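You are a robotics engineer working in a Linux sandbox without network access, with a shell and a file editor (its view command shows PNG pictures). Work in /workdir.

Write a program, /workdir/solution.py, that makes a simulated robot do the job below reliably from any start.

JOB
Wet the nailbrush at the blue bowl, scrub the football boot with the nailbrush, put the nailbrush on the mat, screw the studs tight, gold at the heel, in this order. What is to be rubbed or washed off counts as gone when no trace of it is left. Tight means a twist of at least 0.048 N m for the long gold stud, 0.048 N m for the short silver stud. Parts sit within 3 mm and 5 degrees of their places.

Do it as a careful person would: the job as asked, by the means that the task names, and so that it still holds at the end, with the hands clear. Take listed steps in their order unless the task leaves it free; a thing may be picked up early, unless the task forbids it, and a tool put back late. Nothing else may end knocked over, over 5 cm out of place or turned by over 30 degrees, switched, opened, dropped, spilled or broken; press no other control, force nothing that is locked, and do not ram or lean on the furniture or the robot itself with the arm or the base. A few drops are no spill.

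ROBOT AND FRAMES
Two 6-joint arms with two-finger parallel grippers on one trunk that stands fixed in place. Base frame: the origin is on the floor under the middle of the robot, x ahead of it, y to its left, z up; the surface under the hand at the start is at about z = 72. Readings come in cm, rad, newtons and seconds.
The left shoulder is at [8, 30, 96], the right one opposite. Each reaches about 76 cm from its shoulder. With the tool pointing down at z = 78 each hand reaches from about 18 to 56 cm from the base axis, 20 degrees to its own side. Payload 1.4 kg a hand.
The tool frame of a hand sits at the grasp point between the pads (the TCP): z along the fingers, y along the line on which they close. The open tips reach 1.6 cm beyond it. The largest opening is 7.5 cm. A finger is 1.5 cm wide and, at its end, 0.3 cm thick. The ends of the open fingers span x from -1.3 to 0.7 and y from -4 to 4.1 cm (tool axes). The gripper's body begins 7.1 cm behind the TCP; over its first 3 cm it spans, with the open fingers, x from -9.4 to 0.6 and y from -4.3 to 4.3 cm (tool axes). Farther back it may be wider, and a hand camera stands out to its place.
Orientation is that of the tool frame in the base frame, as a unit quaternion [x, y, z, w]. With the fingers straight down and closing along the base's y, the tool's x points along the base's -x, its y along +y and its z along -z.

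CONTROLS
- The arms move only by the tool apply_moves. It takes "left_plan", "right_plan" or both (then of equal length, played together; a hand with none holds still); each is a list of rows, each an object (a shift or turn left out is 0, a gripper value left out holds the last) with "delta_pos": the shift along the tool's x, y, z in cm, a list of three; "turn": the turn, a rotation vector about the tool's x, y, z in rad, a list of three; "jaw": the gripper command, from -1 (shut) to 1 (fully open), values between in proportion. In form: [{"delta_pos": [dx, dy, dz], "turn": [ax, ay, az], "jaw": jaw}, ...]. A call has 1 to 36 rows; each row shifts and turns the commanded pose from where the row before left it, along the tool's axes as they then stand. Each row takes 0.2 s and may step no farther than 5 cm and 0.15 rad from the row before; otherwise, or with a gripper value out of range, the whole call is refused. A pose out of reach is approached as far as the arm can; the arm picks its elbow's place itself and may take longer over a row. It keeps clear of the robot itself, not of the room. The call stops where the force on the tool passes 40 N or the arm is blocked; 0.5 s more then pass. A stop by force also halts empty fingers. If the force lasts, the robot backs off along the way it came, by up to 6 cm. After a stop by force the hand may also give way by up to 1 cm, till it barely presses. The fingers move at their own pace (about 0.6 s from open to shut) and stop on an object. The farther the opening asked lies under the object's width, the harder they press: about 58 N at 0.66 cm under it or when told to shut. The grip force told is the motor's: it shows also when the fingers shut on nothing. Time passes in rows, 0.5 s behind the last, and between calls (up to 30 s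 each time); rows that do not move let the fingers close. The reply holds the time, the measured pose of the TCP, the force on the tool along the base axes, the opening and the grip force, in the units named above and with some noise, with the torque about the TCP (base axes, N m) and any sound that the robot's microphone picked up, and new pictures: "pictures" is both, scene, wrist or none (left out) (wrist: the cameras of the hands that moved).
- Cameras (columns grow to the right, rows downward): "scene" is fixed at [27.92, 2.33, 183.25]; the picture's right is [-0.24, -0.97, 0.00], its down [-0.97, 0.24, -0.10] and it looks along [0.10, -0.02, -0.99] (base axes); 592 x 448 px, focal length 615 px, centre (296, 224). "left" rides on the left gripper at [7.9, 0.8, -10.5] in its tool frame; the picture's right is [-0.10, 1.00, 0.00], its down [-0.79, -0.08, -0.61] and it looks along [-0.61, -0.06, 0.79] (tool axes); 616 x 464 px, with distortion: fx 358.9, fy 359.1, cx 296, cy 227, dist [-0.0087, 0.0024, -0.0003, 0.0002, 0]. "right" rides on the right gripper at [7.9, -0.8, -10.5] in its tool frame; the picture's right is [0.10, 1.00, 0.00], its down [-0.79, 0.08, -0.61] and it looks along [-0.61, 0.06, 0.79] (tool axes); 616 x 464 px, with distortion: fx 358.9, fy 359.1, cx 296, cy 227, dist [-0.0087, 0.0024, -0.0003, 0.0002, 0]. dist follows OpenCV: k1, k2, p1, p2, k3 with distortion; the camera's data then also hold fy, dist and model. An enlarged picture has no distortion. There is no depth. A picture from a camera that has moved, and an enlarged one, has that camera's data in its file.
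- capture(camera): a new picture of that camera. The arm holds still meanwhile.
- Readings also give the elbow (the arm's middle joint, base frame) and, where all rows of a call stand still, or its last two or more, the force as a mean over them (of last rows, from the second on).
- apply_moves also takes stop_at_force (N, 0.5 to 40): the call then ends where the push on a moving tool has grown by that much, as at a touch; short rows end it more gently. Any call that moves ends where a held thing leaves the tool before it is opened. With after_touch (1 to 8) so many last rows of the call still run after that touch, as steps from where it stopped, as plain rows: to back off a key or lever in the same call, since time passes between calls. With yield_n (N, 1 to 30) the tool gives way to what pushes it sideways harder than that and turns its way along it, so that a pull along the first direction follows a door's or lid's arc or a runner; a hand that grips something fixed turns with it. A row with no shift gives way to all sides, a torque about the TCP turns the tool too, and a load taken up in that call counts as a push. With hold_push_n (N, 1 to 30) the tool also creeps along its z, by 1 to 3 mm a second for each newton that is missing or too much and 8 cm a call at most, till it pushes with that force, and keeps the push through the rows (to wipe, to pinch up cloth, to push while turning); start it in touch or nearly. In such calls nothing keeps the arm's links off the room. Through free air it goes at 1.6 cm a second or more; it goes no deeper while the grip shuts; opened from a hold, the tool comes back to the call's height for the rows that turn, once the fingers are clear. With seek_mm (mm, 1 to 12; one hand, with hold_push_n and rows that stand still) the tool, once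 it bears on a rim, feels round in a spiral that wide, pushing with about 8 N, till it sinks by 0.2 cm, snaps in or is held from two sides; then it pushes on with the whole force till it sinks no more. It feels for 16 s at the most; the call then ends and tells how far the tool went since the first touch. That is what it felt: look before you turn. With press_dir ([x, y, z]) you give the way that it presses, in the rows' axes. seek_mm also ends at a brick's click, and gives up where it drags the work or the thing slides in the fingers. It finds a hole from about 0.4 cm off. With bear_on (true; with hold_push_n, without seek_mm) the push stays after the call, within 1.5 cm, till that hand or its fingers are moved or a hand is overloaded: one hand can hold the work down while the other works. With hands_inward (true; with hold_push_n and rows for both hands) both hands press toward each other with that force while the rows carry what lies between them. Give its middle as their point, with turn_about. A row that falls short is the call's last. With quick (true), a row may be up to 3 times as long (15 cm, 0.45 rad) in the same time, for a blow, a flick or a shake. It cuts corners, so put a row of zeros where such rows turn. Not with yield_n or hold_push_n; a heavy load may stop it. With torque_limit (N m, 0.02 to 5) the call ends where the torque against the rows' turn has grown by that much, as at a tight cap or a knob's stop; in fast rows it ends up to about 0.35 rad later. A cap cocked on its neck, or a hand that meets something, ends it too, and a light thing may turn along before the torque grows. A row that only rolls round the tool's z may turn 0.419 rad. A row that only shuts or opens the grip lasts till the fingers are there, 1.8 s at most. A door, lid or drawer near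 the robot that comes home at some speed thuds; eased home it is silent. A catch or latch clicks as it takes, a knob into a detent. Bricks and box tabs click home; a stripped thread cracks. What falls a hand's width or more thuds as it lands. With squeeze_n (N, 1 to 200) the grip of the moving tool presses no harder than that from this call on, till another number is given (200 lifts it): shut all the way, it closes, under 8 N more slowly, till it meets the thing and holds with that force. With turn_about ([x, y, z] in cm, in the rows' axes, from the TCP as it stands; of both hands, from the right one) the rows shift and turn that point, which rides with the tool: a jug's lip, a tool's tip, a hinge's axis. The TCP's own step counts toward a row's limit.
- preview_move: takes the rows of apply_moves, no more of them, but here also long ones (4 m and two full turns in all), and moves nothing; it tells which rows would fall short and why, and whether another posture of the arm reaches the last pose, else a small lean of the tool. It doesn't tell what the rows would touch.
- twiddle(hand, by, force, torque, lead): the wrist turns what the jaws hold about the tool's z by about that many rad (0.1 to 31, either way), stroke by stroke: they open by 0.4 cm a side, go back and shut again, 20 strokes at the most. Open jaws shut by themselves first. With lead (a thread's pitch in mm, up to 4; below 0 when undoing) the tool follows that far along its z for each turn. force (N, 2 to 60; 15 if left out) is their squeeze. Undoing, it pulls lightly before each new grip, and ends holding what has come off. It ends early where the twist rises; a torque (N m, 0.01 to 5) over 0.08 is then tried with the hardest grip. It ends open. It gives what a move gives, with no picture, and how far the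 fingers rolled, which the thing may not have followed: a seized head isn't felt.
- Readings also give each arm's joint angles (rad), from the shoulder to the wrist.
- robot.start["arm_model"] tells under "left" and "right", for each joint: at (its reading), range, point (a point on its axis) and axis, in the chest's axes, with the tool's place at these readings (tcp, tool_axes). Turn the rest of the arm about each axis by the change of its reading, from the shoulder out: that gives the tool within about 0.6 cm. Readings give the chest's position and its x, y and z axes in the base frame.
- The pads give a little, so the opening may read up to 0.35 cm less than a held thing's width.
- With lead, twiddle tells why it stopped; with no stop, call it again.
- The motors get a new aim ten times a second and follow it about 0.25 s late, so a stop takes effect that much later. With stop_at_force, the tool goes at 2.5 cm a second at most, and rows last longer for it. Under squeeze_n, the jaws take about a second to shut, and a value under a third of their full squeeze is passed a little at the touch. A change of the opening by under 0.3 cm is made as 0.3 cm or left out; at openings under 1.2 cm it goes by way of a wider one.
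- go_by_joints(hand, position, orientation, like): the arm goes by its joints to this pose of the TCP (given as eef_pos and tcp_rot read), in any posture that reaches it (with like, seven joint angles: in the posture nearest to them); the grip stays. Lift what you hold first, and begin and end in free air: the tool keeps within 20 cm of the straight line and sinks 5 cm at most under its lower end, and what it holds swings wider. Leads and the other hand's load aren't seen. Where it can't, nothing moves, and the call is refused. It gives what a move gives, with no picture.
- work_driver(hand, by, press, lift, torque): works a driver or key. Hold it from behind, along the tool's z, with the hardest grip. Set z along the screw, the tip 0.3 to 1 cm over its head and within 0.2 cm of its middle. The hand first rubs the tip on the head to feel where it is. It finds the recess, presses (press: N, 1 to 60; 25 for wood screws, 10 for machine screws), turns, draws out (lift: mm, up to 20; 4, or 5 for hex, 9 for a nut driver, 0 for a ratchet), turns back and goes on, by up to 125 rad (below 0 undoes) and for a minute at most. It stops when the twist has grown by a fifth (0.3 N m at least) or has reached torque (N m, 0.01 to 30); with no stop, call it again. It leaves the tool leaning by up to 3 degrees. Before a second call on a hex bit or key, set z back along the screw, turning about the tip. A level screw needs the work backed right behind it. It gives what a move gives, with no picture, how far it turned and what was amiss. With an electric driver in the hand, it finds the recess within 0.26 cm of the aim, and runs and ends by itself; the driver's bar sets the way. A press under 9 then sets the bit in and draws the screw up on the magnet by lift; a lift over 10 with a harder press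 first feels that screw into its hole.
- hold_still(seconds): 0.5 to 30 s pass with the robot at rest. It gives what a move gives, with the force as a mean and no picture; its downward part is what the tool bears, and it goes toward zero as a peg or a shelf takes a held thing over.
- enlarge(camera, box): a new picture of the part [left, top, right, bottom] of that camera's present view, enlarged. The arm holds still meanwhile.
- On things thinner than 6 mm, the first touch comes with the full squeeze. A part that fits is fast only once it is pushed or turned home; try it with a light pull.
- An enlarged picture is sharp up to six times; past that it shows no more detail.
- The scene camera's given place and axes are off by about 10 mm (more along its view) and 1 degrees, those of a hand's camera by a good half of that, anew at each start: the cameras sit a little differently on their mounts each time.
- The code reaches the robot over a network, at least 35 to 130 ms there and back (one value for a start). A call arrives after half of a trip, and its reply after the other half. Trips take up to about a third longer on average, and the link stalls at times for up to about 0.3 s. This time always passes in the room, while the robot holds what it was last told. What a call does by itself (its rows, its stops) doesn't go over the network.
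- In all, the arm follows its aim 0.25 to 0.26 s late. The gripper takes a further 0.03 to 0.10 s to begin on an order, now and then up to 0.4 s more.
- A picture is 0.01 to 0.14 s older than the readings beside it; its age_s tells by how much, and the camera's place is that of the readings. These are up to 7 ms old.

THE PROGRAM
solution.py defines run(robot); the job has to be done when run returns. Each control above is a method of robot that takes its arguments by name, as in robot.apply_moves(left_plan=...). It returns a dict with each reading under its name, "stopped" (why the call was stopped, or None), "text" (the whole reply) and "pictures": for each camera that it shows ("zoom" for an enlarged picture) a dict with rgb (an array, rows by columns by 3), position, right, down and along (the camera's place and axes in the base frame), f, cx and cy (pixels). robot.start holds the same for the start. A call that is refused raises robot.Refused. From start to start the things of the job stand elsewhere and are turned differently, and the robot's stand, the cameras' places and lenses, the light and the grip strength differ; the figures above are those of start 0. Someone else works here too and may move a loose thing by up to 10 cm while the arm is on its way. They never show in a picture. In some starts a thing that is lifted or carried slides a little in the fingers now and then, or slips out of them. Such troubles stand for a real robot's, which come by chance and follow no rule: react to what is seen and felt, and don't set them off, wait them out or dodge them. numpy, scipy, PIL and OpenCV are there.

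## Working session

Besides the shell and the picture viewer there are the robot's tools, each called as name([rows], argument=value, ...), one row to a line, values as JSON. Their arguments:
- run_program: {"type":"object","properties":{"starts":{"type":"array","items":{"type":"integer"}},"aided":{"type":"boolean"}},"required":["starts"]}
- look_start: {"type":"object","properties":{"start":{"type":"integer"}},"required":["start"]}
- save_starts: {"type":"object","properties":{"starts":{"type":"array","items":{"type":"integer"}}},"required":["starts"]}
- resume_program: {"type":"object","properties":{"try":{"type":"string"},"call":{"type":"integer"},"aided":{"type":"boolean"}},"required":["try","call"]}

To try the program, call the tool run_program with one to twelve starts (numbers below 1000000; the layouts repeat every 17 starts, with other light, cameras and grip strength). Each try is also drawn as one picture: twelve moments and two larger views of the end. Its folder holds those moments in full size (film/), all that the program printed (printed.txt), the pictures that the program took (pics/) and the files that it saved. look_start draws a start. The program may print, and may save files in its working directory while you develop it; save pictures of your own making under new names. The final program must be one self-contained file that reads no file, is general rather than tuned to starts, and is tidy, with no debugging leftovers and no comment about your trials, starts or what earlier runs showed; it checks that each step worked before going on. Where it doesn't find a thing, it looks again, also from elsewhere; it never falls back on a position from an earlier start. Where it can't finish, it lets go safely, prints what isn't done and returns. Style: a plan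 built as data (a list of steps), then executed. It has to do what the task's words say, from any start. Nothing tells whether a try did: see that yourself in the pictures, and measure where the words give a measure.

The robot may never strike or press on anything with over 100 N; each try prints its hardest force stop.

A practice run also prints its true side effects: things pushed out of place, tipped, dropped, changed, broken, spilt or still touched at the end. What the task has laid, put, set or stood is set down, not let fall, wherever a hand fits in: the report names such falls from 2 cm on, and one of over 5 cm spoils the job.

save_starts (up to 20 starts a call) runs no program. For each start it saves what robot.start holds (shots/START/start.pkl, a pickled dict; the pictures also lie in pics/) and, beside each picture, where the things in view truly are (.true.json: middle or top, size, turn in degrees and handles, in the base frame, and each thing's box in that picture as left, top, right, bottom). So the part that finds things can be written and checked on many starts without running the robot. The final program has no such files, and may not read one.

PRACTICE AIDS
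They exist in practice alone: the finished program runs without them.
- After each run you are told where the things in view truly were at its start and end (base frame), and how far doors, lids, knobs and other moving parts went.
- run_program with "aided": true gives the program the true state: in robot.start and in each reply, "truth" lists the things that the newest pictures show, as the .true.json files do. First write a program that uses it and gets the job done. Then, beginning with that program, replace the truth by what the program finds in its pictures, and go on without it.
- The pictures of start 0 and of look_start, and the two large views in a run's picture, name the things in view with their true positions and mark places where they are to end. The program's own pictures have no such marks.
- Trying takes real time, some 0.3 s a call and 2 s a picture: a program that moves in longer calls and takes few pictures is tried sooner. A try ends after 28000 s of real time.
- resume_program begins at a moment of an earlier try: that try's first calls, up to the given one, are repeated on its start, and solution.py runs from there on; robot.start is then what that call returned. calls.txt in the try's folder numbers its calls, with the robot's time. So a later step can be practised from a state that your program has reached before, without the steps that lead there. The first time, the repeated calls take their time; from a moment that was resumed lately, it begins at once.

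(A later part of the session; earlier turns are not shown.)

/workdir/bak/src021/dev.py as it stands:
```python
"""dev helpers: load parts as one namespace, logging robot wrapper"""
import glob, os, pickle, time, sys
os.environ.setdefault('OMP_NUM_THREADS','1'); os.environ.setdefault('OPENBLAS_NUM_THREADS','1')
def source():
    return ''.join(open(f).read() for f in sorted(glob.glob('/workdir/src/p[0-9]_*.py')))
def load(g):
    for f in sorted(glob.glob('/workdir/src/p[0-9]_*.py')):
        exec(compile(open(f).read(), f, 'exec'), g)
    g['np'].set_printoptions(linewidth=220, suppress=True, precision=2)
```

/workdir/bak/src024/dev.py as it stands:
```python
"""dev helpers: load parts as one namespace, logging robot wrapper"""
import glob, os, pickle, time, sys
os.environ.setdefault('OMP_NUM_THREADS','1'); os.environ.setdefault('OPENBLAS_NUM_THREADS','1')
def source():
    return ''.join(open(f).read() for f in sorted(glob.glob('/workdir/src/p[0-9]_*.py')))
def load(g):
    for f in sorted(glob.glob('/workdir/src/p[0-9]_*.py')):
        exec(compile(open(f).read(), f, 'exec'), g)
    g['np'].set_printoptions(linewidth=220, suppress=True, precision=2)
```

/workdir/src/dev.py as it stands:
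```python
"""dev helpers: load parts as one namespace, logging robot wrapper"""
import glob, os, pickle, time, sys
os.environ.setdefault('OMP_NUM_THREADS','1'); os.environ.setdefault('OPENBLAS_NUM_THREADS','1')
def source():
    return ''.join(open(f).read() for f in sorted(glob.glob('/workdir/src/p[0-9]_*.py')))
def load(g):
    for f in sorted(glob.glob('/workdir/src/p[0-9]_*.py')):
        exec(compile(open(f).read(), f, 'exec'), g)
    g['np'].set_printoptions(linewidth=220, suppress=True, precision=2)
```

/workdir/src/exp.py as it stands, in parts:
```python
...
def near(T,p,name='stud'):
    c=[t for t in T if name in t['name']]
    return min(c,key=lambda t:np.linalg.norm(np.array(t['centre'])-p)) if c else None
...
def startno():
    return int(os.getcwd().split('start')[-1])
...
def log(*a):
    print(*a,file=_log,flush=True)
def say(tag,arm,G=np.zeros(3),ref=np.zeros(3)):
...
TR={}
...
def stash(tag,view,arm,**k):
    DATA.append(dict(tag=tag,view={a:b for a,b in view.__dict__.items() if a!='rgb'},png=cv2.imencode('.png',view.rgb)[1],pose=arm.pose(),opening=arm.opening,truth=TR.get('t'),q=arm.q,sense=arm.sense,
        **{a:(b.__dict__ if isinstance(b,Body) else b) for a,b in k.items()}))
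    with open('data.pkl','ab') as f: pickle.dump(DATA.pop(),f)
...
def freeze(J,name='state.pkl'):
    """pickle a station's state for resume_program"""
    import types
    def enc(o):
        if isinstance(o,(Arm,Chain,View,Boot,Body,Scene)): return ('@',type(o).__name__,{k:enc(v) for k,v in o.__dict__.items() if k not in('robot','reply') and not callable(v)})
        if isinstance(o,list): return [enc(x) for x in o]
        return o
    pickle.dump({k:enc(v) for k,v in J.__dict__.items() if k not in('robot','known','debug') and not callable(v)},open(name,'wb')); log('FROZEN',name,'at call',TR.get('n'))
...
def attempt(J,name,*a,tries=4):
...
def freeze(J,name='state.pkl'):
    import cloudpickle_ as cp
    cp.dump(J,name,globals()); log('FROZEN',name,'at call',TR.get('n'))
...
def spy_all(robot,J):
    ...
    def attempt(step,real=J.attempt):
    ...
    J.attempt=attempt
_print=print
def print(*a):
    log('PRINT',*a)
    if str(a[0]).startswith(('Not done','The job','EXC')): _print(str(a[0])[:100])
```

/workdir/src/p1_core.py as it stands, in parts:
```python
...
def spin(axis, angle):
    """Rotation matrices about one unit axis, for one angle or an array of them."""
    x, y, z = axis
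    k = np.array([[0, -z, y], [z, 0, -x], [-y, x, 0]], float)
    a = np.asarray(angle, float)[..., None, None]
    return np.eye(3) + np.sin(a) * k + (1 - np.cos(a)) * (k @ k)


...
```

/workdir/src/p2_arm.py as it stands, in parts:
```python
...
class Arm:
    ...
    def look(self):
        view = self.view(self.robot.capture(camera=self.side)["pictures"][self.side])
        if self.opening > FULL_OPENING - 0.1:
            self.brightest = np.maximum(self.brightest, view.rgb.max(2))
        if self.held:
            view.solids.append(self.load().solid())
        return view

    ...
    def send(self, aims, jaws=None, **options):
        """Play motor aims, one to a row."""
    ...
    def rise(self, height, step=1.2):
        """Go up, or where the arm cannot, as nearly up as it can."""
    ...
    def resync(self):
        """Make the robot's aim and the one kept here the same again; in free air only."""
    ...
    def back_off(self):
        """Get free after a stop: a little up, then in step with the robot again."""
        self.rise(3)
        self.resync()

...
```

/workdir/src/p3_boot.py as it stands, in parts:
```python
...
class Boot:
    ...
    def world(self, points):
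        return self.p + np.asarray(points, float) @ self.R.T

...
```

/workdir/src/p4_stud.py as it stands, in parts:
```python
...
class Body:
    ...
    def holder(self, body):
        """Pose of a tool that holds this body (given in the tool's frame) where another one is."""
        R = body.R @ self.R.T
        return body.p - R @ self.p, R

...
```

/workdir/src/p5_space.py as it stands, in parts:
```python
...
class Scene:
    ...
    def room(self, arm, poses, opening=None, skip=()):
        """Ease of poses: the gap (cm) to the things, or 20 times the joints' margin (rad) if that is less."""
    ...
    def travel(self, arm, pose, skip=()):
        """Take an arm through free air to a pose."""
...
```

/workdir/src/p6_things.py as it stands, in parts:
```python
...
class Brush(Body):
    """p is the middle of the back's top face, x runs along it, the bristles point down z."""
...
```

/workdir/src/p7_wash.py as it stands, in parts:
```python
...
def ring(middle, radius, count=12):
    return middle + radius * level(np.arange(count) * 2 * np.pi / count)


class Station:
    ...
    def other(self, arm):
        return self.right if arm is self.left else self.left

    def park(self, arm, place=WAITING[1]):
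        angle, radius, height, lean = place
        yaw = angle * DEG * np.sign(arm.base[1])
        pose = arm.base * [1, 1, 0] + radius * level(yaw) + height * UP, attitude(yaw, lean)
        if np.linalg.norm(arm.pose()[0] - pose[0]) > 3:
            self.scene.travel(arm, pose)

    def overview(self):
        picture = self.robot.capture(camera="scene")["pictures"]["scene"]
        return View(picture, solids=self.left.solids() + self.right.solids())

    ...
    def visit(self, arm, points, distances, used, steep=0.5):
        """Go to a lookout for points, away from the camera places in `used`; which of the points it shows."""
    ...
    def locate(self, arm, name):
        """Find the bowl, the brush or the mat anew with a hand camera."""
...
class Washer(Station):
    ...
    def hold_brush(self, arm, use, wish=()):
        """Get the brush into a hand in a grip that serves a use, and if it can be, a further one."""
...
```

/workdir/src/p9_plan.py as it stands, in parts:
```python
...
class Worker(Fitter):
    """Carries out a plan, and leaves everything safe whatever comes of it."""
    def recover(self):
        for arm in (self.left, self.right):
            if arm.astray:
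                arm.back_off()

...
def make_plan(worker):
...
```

View /workdir/runs/024_start63/film.png

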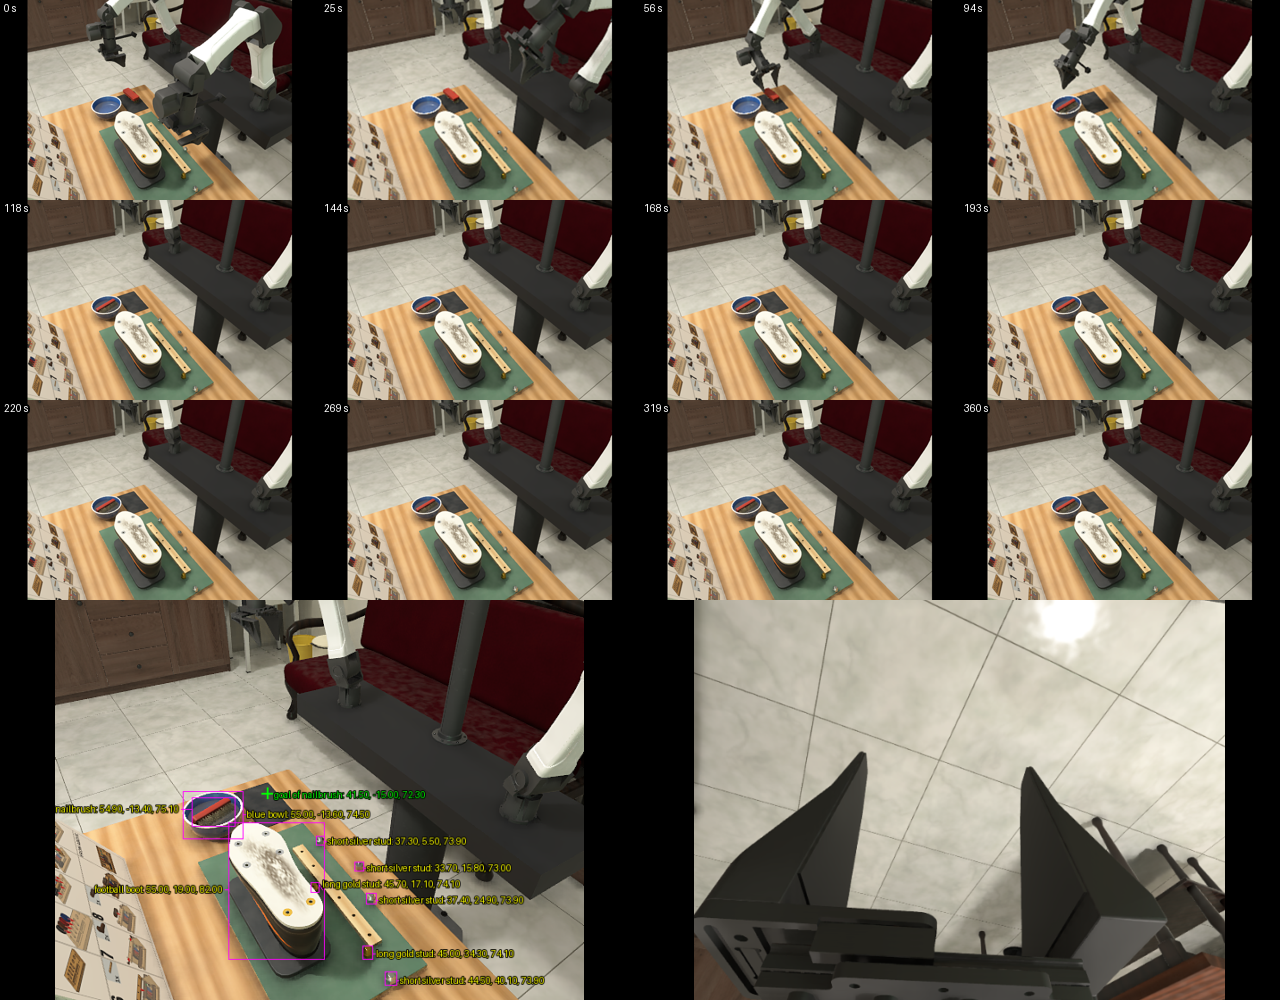

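```bash
cd /workdir; rm -rf runs/00* runs/01[0-5]*; cat >> src/exp.py <<'EOF'
DROPS=[((-13,-34,TABLE),90,7),((-13,-34,TABLE),165,13),('bowl',90,12),('bowl',165,16),('rim',0,12),((-17,-10,BOARD),90,9),
       ((-17,-8,BOARD),165,14),((0,-5,0),90,6),((-5,-6,0),25,6),((8,-19,BOARD),60,10),((-8,-24,TABLE),-90,8),((-12,-8,RACK),0,9)]
def drop_case(J,case):
    arm,sc=J.right,J.scene
    J.locate(arm,'bowl'); J.hold_brush(arm,'dip'); J.park(J.left)
    where,roll,h=DROPS[case]
    p=sc.bowl.p-5*UP+(where=='rim')*np.array([-4.,0,0]) if isinstance(where,str) else sc.boot.world(where)
    for up in (0,2,4,7,10):
        B=[Brush(p+(h+up)*UP,spin(UP,y*DEG)@spin((0,1,0),t*DEG)@spin((1,0,0),s*roll*DEG)) for y in range(-180,180,15) for t in (0,15,30) for s in (1,-1)]
        P=[arm.held.holder(b) for b in B]; room=sc.room(arm,P,7.5); 
        for i in np.argsort(-np.minimum(room,2)+.01*np.arange(len(room))%6/6)[:6]:
            if room[i]>.8:
                try: sc.travel(arm,P[i])
                except Trouble as e: log('drop travel',e); J.recover(); continue
                log('DROP',case,up,B[i].p,B[i].tilt/DEG); arm.jaw=1.0
                try: arm.send([arm.aim]*8)
                except Stopped: arm.back_off()
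                return
    raise RuntimeError('no drop')
EOF
cat > solution.py <<'EOF'
import sys; sys.path.insert(0,'/workdir/src')
import dev,pickle,time; dev.load(globals()); exec(open('/workdir/src/exp.py').read())
@guard
def run(robot):
    J=Worker(robot); spy_all(robot,J)
    for s in make_plan(J)[:3]: J.attempt(s)
    drop_case(J,startno()%12)
    sc=J.scene; J.right.held=None; sc.brush=None
    J.right.rise(4); J.right.resync(); J.park(J.right)
    v=J.overview(); t=near(TR['all'],0,'brush'); TR['t']=t; log('brush',t); stash('scene',v,J.right); freeze(J)
    p=np.array(t['centre'])-TR['off']
    for arm in (J.right,J.left):
        J.park(J.other(arm)); used=[]
        for k in range(3):
            try: J.visit(arm,np.vstack([ring(p,7),ring(p,3.5,6)]),(26,33),used)
            except Trouble as e: log(e); break
            v=arm.look(); TR['t']=near(TR['all'],0,'brush'); stash(arm.side,v,arm)
EOF
```

```text
(no output)
```

run_program(starts=[0,1,2,3,4,5,6,19,8,9,10,11], aided=true)

```text
start 0: the program crashed; ended at 5 s after 5 calls; force stops 0; side effects: none; picture: runs/025_start0/film.png
truly, at the start (base frame, cm): nailbrush middle [37.1, -24.2, 74.1], turned 94.0 degrees; blue bowl middle [54.9, -23.9, 74.5], turned -18.0 degrees; football boot middle [50.0, 9.0, 82.0], turned -90.0 degrees; mat top [36.5, -25.0, 72.3], turned -90.0 degrees; long gold stud middle [40.4, 15.7, 74.1], turned -122.0 degrees; long gold stud middle [28.1, 5.3, 72.8], turned 9.0 degrees; short silver stud middle [35.8, 26.9, 73.9], turned 66.0 degrees; short silver stud middle [37.5, 11.5, 74.3], turned -39.0 degrees; short silver stud middle [41.5, 4.5, 73.9], turned 89.0 degrees; short silver stud middle [42.5, -9.2, 73.9], turned 153.0 degrees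; iron shoe last middle [50.0, 9.0, 79.0], turned -90.0 degrees; small green work board middle [45.0, 9.0, 72.9], turned -90.0 degrees; leaflet middle [80.9, 43.5, 85.3], turned -90.0 degrees
truly, at the end (base frame, cm): nailbrush middle [37.1, -24.2, 74.1], turned 94.0 degrees; blue bowl middle [54.9, -23.9, 74.5], turned -18.0 degrees; football boot middle [50.0, 9.0, 82.0], turned -90.0 degrees; mat top [36.5, -25.0, 72.3], turned -90.0 degrees; long gold stud middle [40.4, 15.7, 74.1], turned -122.0 degrees; long gold stud middle [28.1, 5.3, 72.8], turned 9.0 degrees; short silver stud middle [35.8, 26.9, 73.9], turned 66.0 degrees; short silver stud middle [37.5, 11.5, 74.3], turned -39.0 degrees; short silver stud middle [41.5, 4.5, 73.9], turned 89.0 degrees; short silver stud middle [42.5, -9.2, 73.9], turned 153.0 degrees; iron shoe last middle [50.0, 9.0, 79.0], turned -90.0 degrees; small green work board middle [45.0, 9.0, 72.9], turned -90.0 degrees
Traceback (most recent call last):
  File "<string>", line 24, in run
  File "solution.py", line 6, in run
    for s in make_plan(J)[:3]: J.attempt(s)
                               ~~~~~~~~~^^^
  File "<string>", line 202, in attempt
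  File "<string>", line 53, in log
TypeError: print() got an unexpected keyword argument 'file'

During handling of the above exception, another exception occurred:

Traceback (most recent call last):
  File "<string>", line 26, in run
  File "<string>", line 53, in log
TypeError: print() got an unexpected keyword argument 'file'

start 1: the program crashed; ended at 5 s after 5 calls; force stops 0; side effects: none; picture: runs/025_start1/film.png
truly, at the start (base frame, cm): nailbrush middle [31.9, -20.1, 74.1], turned 90.0 degrees; blue bowl middle [54.4, -24.8, 74.5], turned -122.0 degrees; football boot middle [50.0, 14.0, 82.0], turned -90.0 degrees; mat top [36.5, -20.0, 72.3], turned -90.0 degrees; long gold stud middle [32.5, 24.6, 74.1], turned -175.0 degrees; long gold stud middle [32.5, 12.6, 74.1], turned -98.0 degrees; short silver stud middle [42.7, 31.4, 73.9], turned 116.0 degrees; short silver stud middle [40.4, 21.9, 73.9], turned 146.0 degrees; short silver stud middle [32.6, 3.8, 73.9], turned 123.0 degrees; short silver stud middle [43.1, -1.1, 73.9], turned 108.0 degrees; iron shoe last middle [50.0, 14.0, 79.0], turned -90.0 degrees; small green work board middle [45.0, 14.0, 72.9], turned -90.0 degrees
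truly, at the end (base frame, cm): nailbrush middle [31.9, -20.1, 74.1], turned 90.0 degrees; blue bowl middle [54.4, -24.8, 74.5], turned -122.0 degrees; football boot middle [50.0, 14.0, 82.0], turned -90.0 degrees; mat top [36.5, -20.0, 72.3], turned -90.0 degrees; long gold stud middle [32.5, 24.6, 74.1], turned -175.0 degrees; long gold stud middle [32.5, 12.6, 74.1], turned -98.0 degrees; short silver stud middle [42.7, 31.4, 73.9], turned 116.0 degrees; short silver stud middle [40.4, 21.9, 73.9], turned 146.0 degrees; short silver stud middle [32.6, 3.8, 73.9], turned 123.0 degrees; short silver stud middle [43.1, -1.1, 73.9], turned 108.0 degrees; iron shoe last middle [50.0, 14.0, 79.0], turned -90.0 degrees; small green work board middle [45.0, 14.0, 72.9], turned -90.0 degrees
Traceback (most recent call last):
  File "<string>", line 24, in run
  File "solution.py", line 6, in run
    for s in make_plan(J)[:3]: J.attempt(s)
                               ~~~~~~~~~^^^
  File "<string>", line 202, in attempt
  File "<string>", line 53, in log
TypeError: print() got an unexpected keyword argument 'file'

During handling of the above exception, another exception occurred:

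Traceback (most recent call last):
  File "<string>", line 26, in run
  File "<string>", line 53, in log
TypeError: print() got an unexpected keyword argument 'file'

start 2: the program crashed; ended at 4 s after 5 calls; force stops 0; side effects: none; picture: runs/025_start2/film.png
truly, at the start (base frame, cm): nailbrush middle [42.3, -8.2, 74.1], turned 34.0 degrees; blue bowl middle [71.9, -10.8, 74.5], turned 80.0 degrees; football boot middle [60.0, 24.0, 82.0], turned -90.0 degrees; mat top [46.5, -10.0, 72.3], turned -90.0 degrees; long gold stud middle [42.9, 33.0, 74.1], turned 57.0 degrees; long gold stud middle [51.4, 22.9, 74.1], turned -152.0 degrees; short silver stud middle [49.2, 42.2, 73.9], turned 137.0 degrees; short silver stud middle [44.8, 25.6, 73.9], turned -148.0 degrees; short silver stud middle [40.8, 18.9, 73.0], turned 118.0 degrees; short silver stud middle [49.6, 7.4, 73.9], turned 40.0 degrees; small green work board middle [55.0, 24.0, 72.9], turned -90.0 degrees; iron shoe last middle [60.0, 24.0, 79.0], turned -90.0 degrees
truly, at the end (base frame, cm): nailbrush middle [42.3, -8.2, 74.1], turned 34.0 degrees; blue bowl middle [71.9, -10.8, 74.5], turned 80.0 degrees; football boot middle [60.0, 24.0, 82.0], turned -90.0 degrees; mat top [46.5, -10.0, 72.3], turned -90.0 degrees; long gold stud middle [42.9, 33.0, 74.1], turned 57.0 degrees; long gold stud middle [51.4, 22.9, 74.1], turned -152.0 degrees; short silver stud middle [49.2, 42.2, 73.9], turned 137.0 degrees; short silver stud middle [44.8, 25.6, 73.9], turned -148.0 degrees; short silver stud middle [40.8, 18.9, 73.0], turned 118.0 degrees; short silver stud middle [49.6, 7.4, 73.9], turned 40.0 degrees; small green work board middle [55.0, 24.0, 72.9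], turned -90.0 degrees; iron shoe last middle [60.0, 24.0, 79.0], turned -90.0 degrees
Traceback (most recent call last):
  File "<string>", line 24, in run
  File "solution.py", line 6, in run
    for s in make_plan(J)[:3]: J.attempt(s)
                               ~~~~~~~~~^^^
  File "<string>", line 202, in attempt
  File "<string>", line 53, in log
TypeError: print() got an unexpected keyword argument 'file'

During handling of the above exception, another exception occurred:

Traceback (most recent call last):
  File "<string>", line 26, in run
  File "<string>", line 53, in log
TypeError: print() got an unexpected keyword argument 'file'

start 3: the program crashed; ended at 5 s after 5 calls; force stops 0; side effects: none; picture: runs/025_start3/film.png
truly, at the start (base frame, cm): nailbrush middle [38.0, -23.5, 74.1], turned 91.0 degrees; blue bowl middle [58.7, -20.3, 74.5], turned -5.0 degrees; football boot middle [50.0, 14.0, 82.0], turned -90.0 degrees; mat top [36.5, -20.0, 72.3], turned -90.0 degrees; long gold stud middle [33.5, 24.5, 73.8], turned -76.0 degrees; long gold stud middle [40.5, 8.6, 74.1], turned -23.0 degrees; short silver stud middle [35.3, 30.7, 73.9], turned -113.0 degrees; short silver stud middle [39.5, 19.3, 73.9], turned 62.0 degrees; short silver stud middle [35.4, 2.2, 73.8], turned 48.0 degrees; short silver stud middle [48.4, -1.2, 73.9], turned -46.0 degrees; iron shoe last middle [50.0, 14.0, 79.0], turned -90.0 degrees; small green work board middle [45.0, 14.0, 72.9], turned -90.0 degrees
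truly, at the end (base frame, cm): nailbrush middle [38.0, -23.5, 74.1], turned 91.0 degrees; blue bowl middle [58.7, -20.3, 74.5], turned -5.0 degrees; football boot middle [50.0, 14.0, 82.0], turned -90.0 degrees; mat top [36.5, -20.0, 72.3], turned -90.0 degrees; long gold stud middle [33.5, 24.5, 73.8], turned -76.0 degrees; long gold stud middle [40.5, 8.6, 74.1], turned -23.0 degrees; short silver stud middle [35.3, 30.7, 73.9], turned -113.0 degrees; short silver stud middle [39.5, 19.3, 73.9], turned 62.0 degrees; short silver stud middle [35.4, 2.2, 73.8], turned 48.0 degrees; short silver stud middle [48.4, -1.2, 73.9], turned -46.0 degrees; iron shoe last middle [50.0, 14.0, 79.0], turned -90.0 degrees; small green work board middle [45.0, 14.0, 72.9], turned -90.0 degrees
Traceback (most recent call last):
  File "<string>", line 24, in run
  File "solution.py", line 6, in run
    for s in make_plan(J)[:3]: J.attempt(s)
                               ~~~~~~~~~^^^
  File "<string>", line 202, in attempt
  File "<string>", line 53, in log
TypeError: print() got an unexpected keyword argument 'file'

During handling of the above exception, another exception occurred:

Traceback (most recent call last):
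  File "<string>", line 26, in run
  File "<string>", line 53, in log
TypeError: print() got an unexpected keyword argument 'file'

start 4: the program crashed; ended at 4 s after 5 calls; force stops 0; side effects: none; picture: runs/025_start4/film.png
truly, at the start (base frame, cm): nailbrush middle [42.9, -14.5, 74.1], turned -25.0 degrees; blue bowl middle [70.3, -14.5, 74.5], turned -104.0 degrees; football boot middle [60.0, 19.0, 82.0], turned -90.0 degrees; mat top [46.5, -15.0, 72.3], turned -90.0 degrees; long gold stud middle [52.2, 33.4, 74.1], turned -178.0 degrees; long gold stud middle [44.9, 15.6, 74.1], turned 124.0 degrees; short silver stud middle [37.1, 38.7, 72.8], turned 124.0 degrees; short silver stud middle [45.2, 22.2, 73.9], turned 110.0 degrees; short silver stud middle [47.5, 11.5, 74.3], turned -22.0 degrees; short silver stud middle [44.2, 5.9, 73.9], turned 123.0 degrees; small green work board middle [55.0, 19.0, 72.9], turned -90.0 degrees; iron shoe last middle [60.0, 19.0, 79.0], turned -90.0 degrees
truly, at the end (base frame, cm): nailbrush middle [42.9, -14.5, 74.1], turned -25.0 degrees; blue bowl middle [70.3, -14.5, 74.5], turned -104.0 degrees; football boot middle [60.0, 19.0, 82.0], turned -90.0 degrees; mat top [46.5, -15.0, 72.3], turned -90.0 degrees; long gold stud middle [52.2, 33.4, 74.1], turned -178.0 degrees; long gold stud middle [44.9, 15.6, 74.1], turned 124.0 degrees; short silver stud middle [37.1, 38.7, 72.8], turned 124.0 degrees; short silver stud middle [45.2, 22.2, 73.9], turned 110.0 degrees; short silver stud middle [47.5, 11.5, 74.3], turned -22.0 degrees; short silver stud middle [44.2, 5.9, 73.9], turned 123.0 degrees; iron shoe last middle [60.0, 19.0, 79.0], turned -90.0 degrees; small green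 work board middle [55.0, 19.0, 72.9], turned -90.0 degrees
Traceback (most recent call last):
  File "<string>", line 24, in run
  File "solution.py", line 6, in run
    for s in make_plan(J)[:3]: J.attempt(s)
                               ~~~~~~~~~^^^
  File "<string>", line 202, in attempt
  File "<string>", line 53, in log
TypeError: print() got an unexpected keyword argument 'file'

During handling of the above exception, another exception occurred:

Traceback (most recent call last):
  File "<string>", line 26, in run
  File "<string>", line 53, in log
TypeError: print() got an unexpected keyword argument 'file'

start 5: the program crashed; ended at 5 s after 5 calls; force stops 0; side effects: none; picture: runs/025_start5/film.png
truly, at the start (base frame, cm): nailbrush middle [35.1, -18.9, 74.1], turned 28.0 degrees; blue bowl middle [51.5, -18.5, 74.5], turned 93.0 degrees; football boot middle [50.0, 14.0, 82.0], turned -90.0 degrees; mat top [36.5, -20.0, 72.3], turned -90.0 degrees; long gold stud middle [32.2, 24.1, 74.1], turned -54.0 degrees; long gold stud middle [39.8, 8.4, 74.1], turned 130.0 degrees; short silver stud middle [36.3, 29.4, 73.9], turned 139.0 degrees; short silver stud middle [40.3, 20.3, 73.7], turned 79.0 degrees; short silver stud middle [32.7, 6.8, 73.9], turned -57.0 degrees; short silver stud middle [41.9, 1.4, 73.9], turned -159.0 degrees; iron shoe last middle [50.0, 14.0, 79.0], turned -90.0 degrees; small green work board middle [45.0, 14.0, 72.9], turned -90.0 degrees; leaflet middle [80.9, 48.5, 85.3], turned -90.0 degrees
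truly, at the end (base frame, cm): nailbrush middle [35.1, -18.9, 74.1], turned 28.0 degrees; blue bowl middle [51.5, -18.5, 74.5], turned 93.0 degrees; football boot middle [50.0, 14.0, 82.0], turned -90.0 degrees; mat top [36.5, -20.0, 72.3], turned -90.0 degrees; long gold stud middle [32.2, 24.1, 74.1], turned -54.0 degrees; long gold stud middle [39.8, 8.4, 74.1], turned 130.0 degrees; short silver stud middle [36.3, 29.4, 73.9], turned 139.0 degrees; short silver stud middle [40.3, 20.3, 73.7], turned 79.0 degrees; short silver stud middle [32.7, 6.8, 73.9], turned -57.0 degrees; short silver stud middle [41.9, 1.4, 73.9], turned -159.0 degrees; iron shoe last middle [50.0, 14.0, 79.0], turned -90.0 degrees; small green work board middle [45.0, 14.0, 72.9], turned -90.0 degrees
Traceback (most recent call last):
  File "<string>", line 24, in run
  File "solution.py", line 6, in run
    for s in make_plan(J)[:3]: J.attempt(s)
                               ~~~~~~~~~^^^
  File "<string>", line 202, in attempt
  File "<string>", line 53, in log
TypeError: print() got an unexpected keyword argument 'file'

During handling of the above exception, another exception occurred:

Traceback (most recent call last):
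  File "<string>", line 26, in run
  File "<string>", line 53, in log
TypeError: print() got an unexpected keyword argument 'file'

start 6: the program crashed; ended at 5 s after 5 calls; force stops 0; side effects: none; picture: runs/025_start6/film.png
truly, at the start (base frame, cm): nailbrush middle [46.8, -19.3, 74.1], turned 119.0 degrees; blue bowl middle [62.5, -22.9, 74.5], turned -143.0 degrees; football boot middle [55.0, 14.0, 82.0], turned -90.0 degrees; mat top [41.5, -20.0, 72.3], turned -90.0 degrees; long gold stud middle [35.0, 19.6, 72.8], turned 99.0 degrees; long gold stud middle [39.0, 11.7, 74.1], turned 87.0 degrees; short silver stud middle [38.3, 27.0, 73.9], turned 23.0 degrees; short silver stud middle [42.5, 16.5, 74.3], turned -39.0 degrees; short silver stud middle [34.8, 6.8, 72.9], turned -121.0 degrees; short silver stud middle [41.4, -2.5, 73.9], turned -140.0 degrees; iron shoe last middle [55.0, 14.0, 79.0], turned -90.0 degrees; small green work board middle [50.0, 14.0, 72.9], turned -90.0 degrees
truly, at the end (base frame, cm): nailbrush middle [46.8, -19.3, 74.1], turned 119.0 degrees; blue bowl middle [62.5, -22.9, 74.5], turned -143.0 degrees; football boot middle [55.0, 14.0, 82.0], turned -90.0 degrees; mat top [41.5, -20.0, 72.3], turned -90.0 degrees; long gold stud middle [35.0, 19.6, 72.8], turned 99.0 degrees; long gold stud middle [39.0, 11.7, 74.1], turned 87.0 degrees; short silver stud middle [38.3, 27.0, 73.9], turned 23.0 degrees; short silver stud middle [42.5, 16.5, 74.3], turned -39.0 degrees; short silver stud middle [34.8, 6.8, 72.9], turned -121.0 degrees; short silver stud middle [41.4, -2.5, 73.9], turned -140.0 degrees; iron shoe last middle [55.0, 14.0, 79.0], turned -90.0 degrees; small green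 work board middle [50.0, 14.0, 72.9], turned -90.0 degrees
Traceback (most recent call last):
  File "<string>", line 24, in run
  File "solution.py", line 6, in run
    for s in make_plan(J)[:3]: J.attempt(s)
                               ~~~~~~~~~^^^
  File "<string>", line 202, in attempt
  File "<string>", line 53, in log
TypeError: print() got an unexpected keyword argument 'file'

During handling of the above exception, another exception occurred:

Traceback (most recent call last):
  File "<string>", line 26, in run
  File "<string>", line 53, in log
TypeError: print() got an unexpected keyword argument 'file'

start 19: the program crashed; ended at 4 s after 5 calls; force stops 0; side effects: none; picture: runs/025_start19/film.png
truly, at the start (base frame, cm): nailbrush middle [42.3, -8.2, 74.1], turned 34.0 degrees; blue bowl middle [71.9, -10.8, 74.5], turned 80.0 degrees; football boot middle [60.0, 24.0, 82.0], turned -90.0 degrees; mat top [46.5, -10.0, 72.3], turned -90.0 degrees; long gold stud middle [42.9, 33.0, 74.1], turned 57.0 degrees; long gold stud middle [51.4, 22.9, 74.1], turned -152.0 degrees; short silver stud middle [49.2, 42.2, 73.9], turned 137.0 degrees; short silver stud middle [44.8, 25.6, 73.9], turned -148.0 degrees; short silver stud middle [40.8, 18.9, 73.0], turned 118.0 degrees; short silver stud middle [49.6, 7.4, 73.9], turned 40.0 degrees; small green work board middle [55.0, 24.0, 72.9], turned -90.0 degrees; iron shoe last middle [60.0, 24.0, 79.0], turned -90.0 degrees
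truly, at the end (base frame, cm): nailbrush middle [42.3, -8.2, 74.1], turned 34.0 degrees; blue bowl middle [71.9, -10.8, 74.5], turned 80.0 degrees; football boot middle [60.0, 24.0, 82.0], turned -90.0 degrees; mat top [46.5, -10.0, 72.3], turned -90.0 degrees; long gold stud middle [42.9, 33.0, 74.1], turned 57.0 degrees; long gold stud middle [51.4, 22.9, 74.1], turned -152.0 degrees; short silver stud middle [49.2, 42.2, 73.9], turned 137.0 degrees; short silver stud middle [44.8, 25.6, 73.9], turned -148.0 degrees; short silver stud middle [40.8, 18.9, 73.0], turned 118.0 degrees; short silver stud middle [49.6, 7.4, 73.9], turned 40.0 degrees; small green work board middle [55.0, 24.0, 72.9], turned -90.0 degrees; iron shoe last middle [60.0, 24.0, 79.0], turned -90.0 degrees
Traceback (most recent call last):
  File "<string>", line 24, in run
  File "solution.py", line 6, in run
    for s in make_plan(J)[:3]: J.attempt(s)
                               ~~~~~~~~~^^^
  File "<string>", line 202, in attempt
  File "<string>", line 53, in log
TypeError: print() got an unexpected keyword argument 'file'

During handling of the above exception, another exception occurred:

Traceback (most recent call last):
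  File "<string>", line 26, in run
  File "<string>", line 53, in log
TypeError: print() got an unexpected keyword argument 'file'

start 8: the program crashed; ended at 4 s after 5 calls; force stops 0; side effects: none; picture: runs/025_start8/film.png
truly, at the start (base frame, cm): nailbrush middle [33.8, -25.6, 74.1], turned 159.0 degrees; blue bowl middle [53.2, -28.6, 74.5], turned 167.0 degrees; football boot middle [50.0, 9.0, 82.0], turned -90.0 degrees; mat top [36.5, -25.0, 72.3], turned -90.0 degrees; long gold stud middle [42.1, 14.1, 74.1], turned -19.0 degrees; long gold stud middle [33.4, 7.5, 74.1], turned 151.0 degrees; short silver stud middle [30.5, 17.4, 73.0], turned 116.0 degrees; short silver stud middle [33.7, 12.5, 73.9], turned 63.0 degrees; short silver stud middle [30.8, -1.6, 73.0], turned 59.0 degrees; short silver stud middle [34.4, -4.0, 73.9], turned 67.0 degrees; iron shoe last middle [50.0, 9.0, 79.0], turned -90.0 degrees; small green work board middle [45.0, 9.0, 72.9], turned -90.0 degrees; leaflet middle [80.9, 43.5, 85.3], turned -90.0 degrees
truly, at the end (base frame, cm): nailbrush middle [33.8, -25.6, 74.1], turned 159.0 degrees; blue bowl middle [53.2, -28.6, 74.5], turned 167.0 degrees; football boot middle [50.0, 9.0, 82.0], turned -90.0 degrees; mat top [36.5, -25.0, 72.3], turned -90.0 degrees; long gold stud middle [42.1, 14.1, 74.1], turned -19.0 degrees; long gold stud middle [33.4, 7.5, 74.1], turned 151.0 degrees; short silver stud middle [30.5, 17.4, 73.0], turned 116.0 degrees; short silver stud middle [33.7, 12.5, 73.9], turned 63.0 degrees; short silver stud middle [30.8, -1.6, 73.0], turned 59.0 degrees; short silver stud middle [34.4, -4.0, 73.9], turned 67.0 degrees; iron shoe last middle [50.0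, 9.0, 79.0], turned -90.0 degrees; small green work board middle [45.0, 9.0, 72.9], turned -90.0 degrees
Traceback (most recent call last):
  File "<string>", line 24, in run
  File "solution.py", line 6, in run
    for s in make_plan(J)[:3]: J.attempt(s)
                               ~~~~~~~~~^^^
  File "<string>", line 202, in attempt
  File "<string>", line 53, in log
TypeError: print() got an unexpected keyword argument 'file'

During handling of the above exception, another exception occurred:

Traceback (most recent call last):
  File "<string>", line 26, in run
  File "<string>", line 53, in log
TypeError: print() got an unexpected keyword argument 'file'

start 9: the program crashed; ended at 5 s after 5 calls; force stops 0; side effects: none; picture: runs/025_start9/film.png
truly, at the start (base frame, cm): nailbrush middle [49.9, -21.1, 74.1], turned -95.0 degrees; blue bowl middle [67.5, -19.1, 74.5], turned -146.0 degrees; football boot middle [60.0, 14.0, 82.0], turned -90.0 degrees; mat top [46.5, -20.0, 72.3], turned -90.0 degrees; long gold stud middle [43.1, 19.2, 74.1], turned 49.0 degrees; long gold stud middle [40.9, 11.9, 73.2], turned -125.0 degrees; short silver stud middle [42.2, 31.0, 73.9], turned 104.0 degrees; short silver stud middle [44.7, 14.3, 73.7], turned 96.0 degrees; short silver stud middle [52.0, 9.0, 73.9], turned 109.0 degrees; short silver stud middle [42.4, 1.5, 73.9], turned -145.0 degrees; small green work board middle [55.0, 14.0, 72.9], turned -90.0 degrees; iron shoe last middle [60.0, 14.0, 79.0], turned -90.0 degrees
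truly, at the end (base frame, cm): nailbrush middle [49.9, -21.1, 74.1], turned -95.0 degrees; blue bowl middle [67.5, -19.1, 74.5], turned -146.0 degrees; football boot middle [60.0, 14.0, 82.0], turned -90.0 degrees; mat top [46.5, -20.0, 72.3], turned -90.0 degrees; long gold stud middle [43.1, 19.2, 74.1], turned 49.0 degrees; long gold stud middle [40.9, 11.9, 73.2], turned -125.0 degrees; short silver stud middle [42.2, 31.0, 73.9], turned 104.0 degrees; short silver stud middle [44.7, 14.3, 73.7], turned 96.0 degrees; short silver stud middle [52.0, 9.0, 73.9], turned 109.0 degrees; short silver stud middle [42.4, 1.5, 73.9], turned -145.0 degrees; iron shoe last middle [60.0, 14.0, 79.0], turned -90.0 degrees; small green work board middle [55.0, 14.0, 72.9], turned -90.0 degrees
Traceback (most recent call last):
  File "<string>", line 24, in run
  File "solution.py", line 6, in run
    for s in make_plan(J)[:3]: J.attempt(s)
                               ~~~~~~~~~^^^
  File "<string>", line 202, in attempt
  File "<string>", line 53, in log
TypeError: print() got an unexpected keyword argument 'file'

During handling of the above exception, another exception occurred:

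Traceback (most recent call last):
  File "<string>", line 26, in run
  File "<string>", line 53, in log
TypeError: print() got an unexpected keyword argument 'file'

start 10: the program crashed; ended at 5 s after 5 calls; force stops 0; side effects: none; picture: runs/025_start10/film.png
truly, at the start (base frame, cm): nailbrush middle [44.0, -20.1, 74.1], turned -69.0 degrees; blue bowl middle [58.6, -23.8, 74.5], turned -49.0 degrees; football boot middle [60.0, 9.0, 82.0], turned -90.0 degrees; mat top [46.5, -25.0, 72.3], turned -90.0 degrees; long gold stud middle [39.4, 16.0, 72.8], turned -117.0 degrees; long gold stud middle [51.6, 4.3, 74.1], turned -42.0 degrees; short silver stud middle [37.4, 30.5, 72.8], turned 27.0 degrees; short silver stud middle [51.7, 11.3, 73.9], turned 140.0 degrees; short silver stud middle [42.9, 1.0, 73.9], turned -115.0 degrees; short silver stud middle [48.3, -7.5, 73.9], turned 60.0 degrees; small green work board middle [55.0, 9.0, 72.9], turned -90.0 degrees; iron shoe last middle [60.0, 9.0, 79.0], turned -90.0 degrees
truly, at the end (base frame, cm): nailbrush middle [44.0, -20.1, 74.1], turned -69.0 degrees; blue bowl middle [58.6, -23.8, 74.5], turned -49.0 degrees; football boot middle [60.0, 9.0, 82.0], turned -90.0 degrees; mat top [46.5, -25.0, 72.3], turned -90.0 degrees; long gold stud middle [39.4, 16.0, 72.8], turned -117.0 degrees; long gold stud middle [51.6, 4.3, 74.1], turned -42.0 degrees; short silver stud middle [37.4, 30.5, 72.8], turned 27.0 degrees; short silver stud middle [51.7, 11.3, 73.9], turned 140.0 degrees; short silver stud middle [42.9, 1.0, 73.9], turned -115.0 degrees; short silver stud middle [48.3, -7.5, 73.9], turned 60.0 degrees; iron shoe last middle [60.0, 9.0, 79.0], turned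 -90.0 degrees; small green work board middle [55.0, 9.0, 72.9], turned -90.0 degrees
Traceback (most recent call last):
  File "<string>", line 24, in run
  File "solution.py", line 6, in run
    for s in make_plan(J)[:3]: J.attempt(s)
                               ~~~~~~~~~^^^
  File "<string>", line 202, in attempt
  File "<string>", line 53, in log
TypeError: print() got an unexpected keyword argument 'file'

During handling of the above exception, another exception occurred:

Traceback (most recent call last):
  File "<string>", line 26, in run
  File "<string>", line 53, in log
TypeError: print() got an unexpected keyword argument 'file'

start 11: the program crashed; ended at 5 s after 5 calls; force stops 0; side effects: none; picture: runs/025_start11/film.png
truly, at the start (base frame, cm): nailbrush middle [34.8, -30.1, 74.1], turned 14.0 degrees; blue bowl middle [51.3, -22.0, 74.5], turned 88.0 degrees; football boot middle [50.0, 9.0, 82.0], turned -90.0 degrees; mat top [36.5, -25.0, 72.3], turned -90.0 degrees; long gold stud middle [29.7, 18.5, 72.9], turned 67.0 degrees; long gold stud middle [33.2, 4.1, 74.1], turned -130.0 degrees; short silver stud middle [40.9, 21.5, 73.9], turned -79.0 degrees; short silver stud middle [39.7, 11.8, 73.8], turned 56.0 degrees; short silver stud middle [42.0, -3.5, 73.9], turned 89.0 degrees; short silver stud middle [37.3, -10.4, 73.9], turned 137.0 degrees; iron shoe last middle [50.0, 9.0, 79.0], turned -90.0 degrees; small green work board middle [45.0, 9.0, 72.9], turned -90.0 degrees; leaflet middle [80.9, 43.5, 85.3], turned -90.0 degrees
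truly, at the end (base frame, cm): nailbrush middle [34.8, -30.1, 74.1], turned 14.0 degrees; blue bowl middle [51.3, -22.0, 74.5], turned 88.0 degrees; football boot middle [50.0, 9.0, 82.0], turned -90.0 degrees; mat top [36.5, -25.0, 72.3], turned -90.0 degrees; long gold stud middle [29.7, 18.5, 72.9], turned 67.0 degrees; long gold stud middle [33.2, 4.1, 74.1], turned -130.0 degrees; short silver stud middle [40.9, 21.5, 73.9], turned -79.0 degrees; short silver stud middle [39.7, 11.8, 73.8], turned 56.0 degrees; short silver stud middle [42.0, -3.5, 73.9], turned 89.0 degrees; short silver stud middle [37.3, -10.4, 73.9], turned 137.0 degrees; iron shoe last middle [50.0, 9.0, 79.0], turned -90.0 degrees; small green work board middle [45.0, 9.0, 72.9], turned -90.0 degrees
Traceback (most recent call last):
  File "<string>", line 24, in run
  File "solution.py", line 6, in run
    for s in make_plan(J)[:3]: J.attempt(s)
                               ~~~~~~~~~^^^
  File "<string>", line 202, in attempt
  File "<string>", line 53, in log
TypeError: print() got an unexpected keyword argument 'file'

During handling of the above exception, another exception occurred:

Traceback (most recent call last):
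  File "<string>", line 26, in run
  File "<string>", line 53, in log
TypeError: print() got an unexpected keyword argument 'file'
```

```bash
cd /workdir; python3 - <<'EOF'
s=open('src/exp.py').read()
s=s.replace("    print(*a,file=_log,flush=True)","    _print(*a,file=_log,flush=True)").replace("_print=print\n","import builtins; _print=builtins.print\n")
open('src/exp.py','w').write(s)
EOF
rm -rf runs/025_*; mkdir -p /tmp/start3 && cd /tmp/start3 && cat > /workdir/src/smoke.py <<'EOF'
import runpy,pickle,sys
class R:
    start=pickle.load(open('/workdir/shots/3/start.pkl','rb'))
    class Refused(Exception): pass
    def _r(self,**k): return dict(self.start)
    apply_moves=go_by_joints=capture=enlarge=hold_still=_r
runpy.run_path('/workdir/solution.py')['run'](R())
EOF
timeout 100 python3 /workdir/src/smoke.py; cut -c1-160 log.txt | tail -8
```

```text
EXC
  File "/workdir/src/p7_wash.py", line 29, in park
    self.scene.travel(arm, pose)
    ~~~~~~~~~~~~~~~~~^^^^^^^^^^^
  File "/workdir/src/p5_space.py", line 164, in travel
    raise Trouble(f"the {arm.side} arm did not get there")
<run_path>.Trouble: the left arm did not get there

PRINT EXC Trouble('the left arm did not get there')
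```

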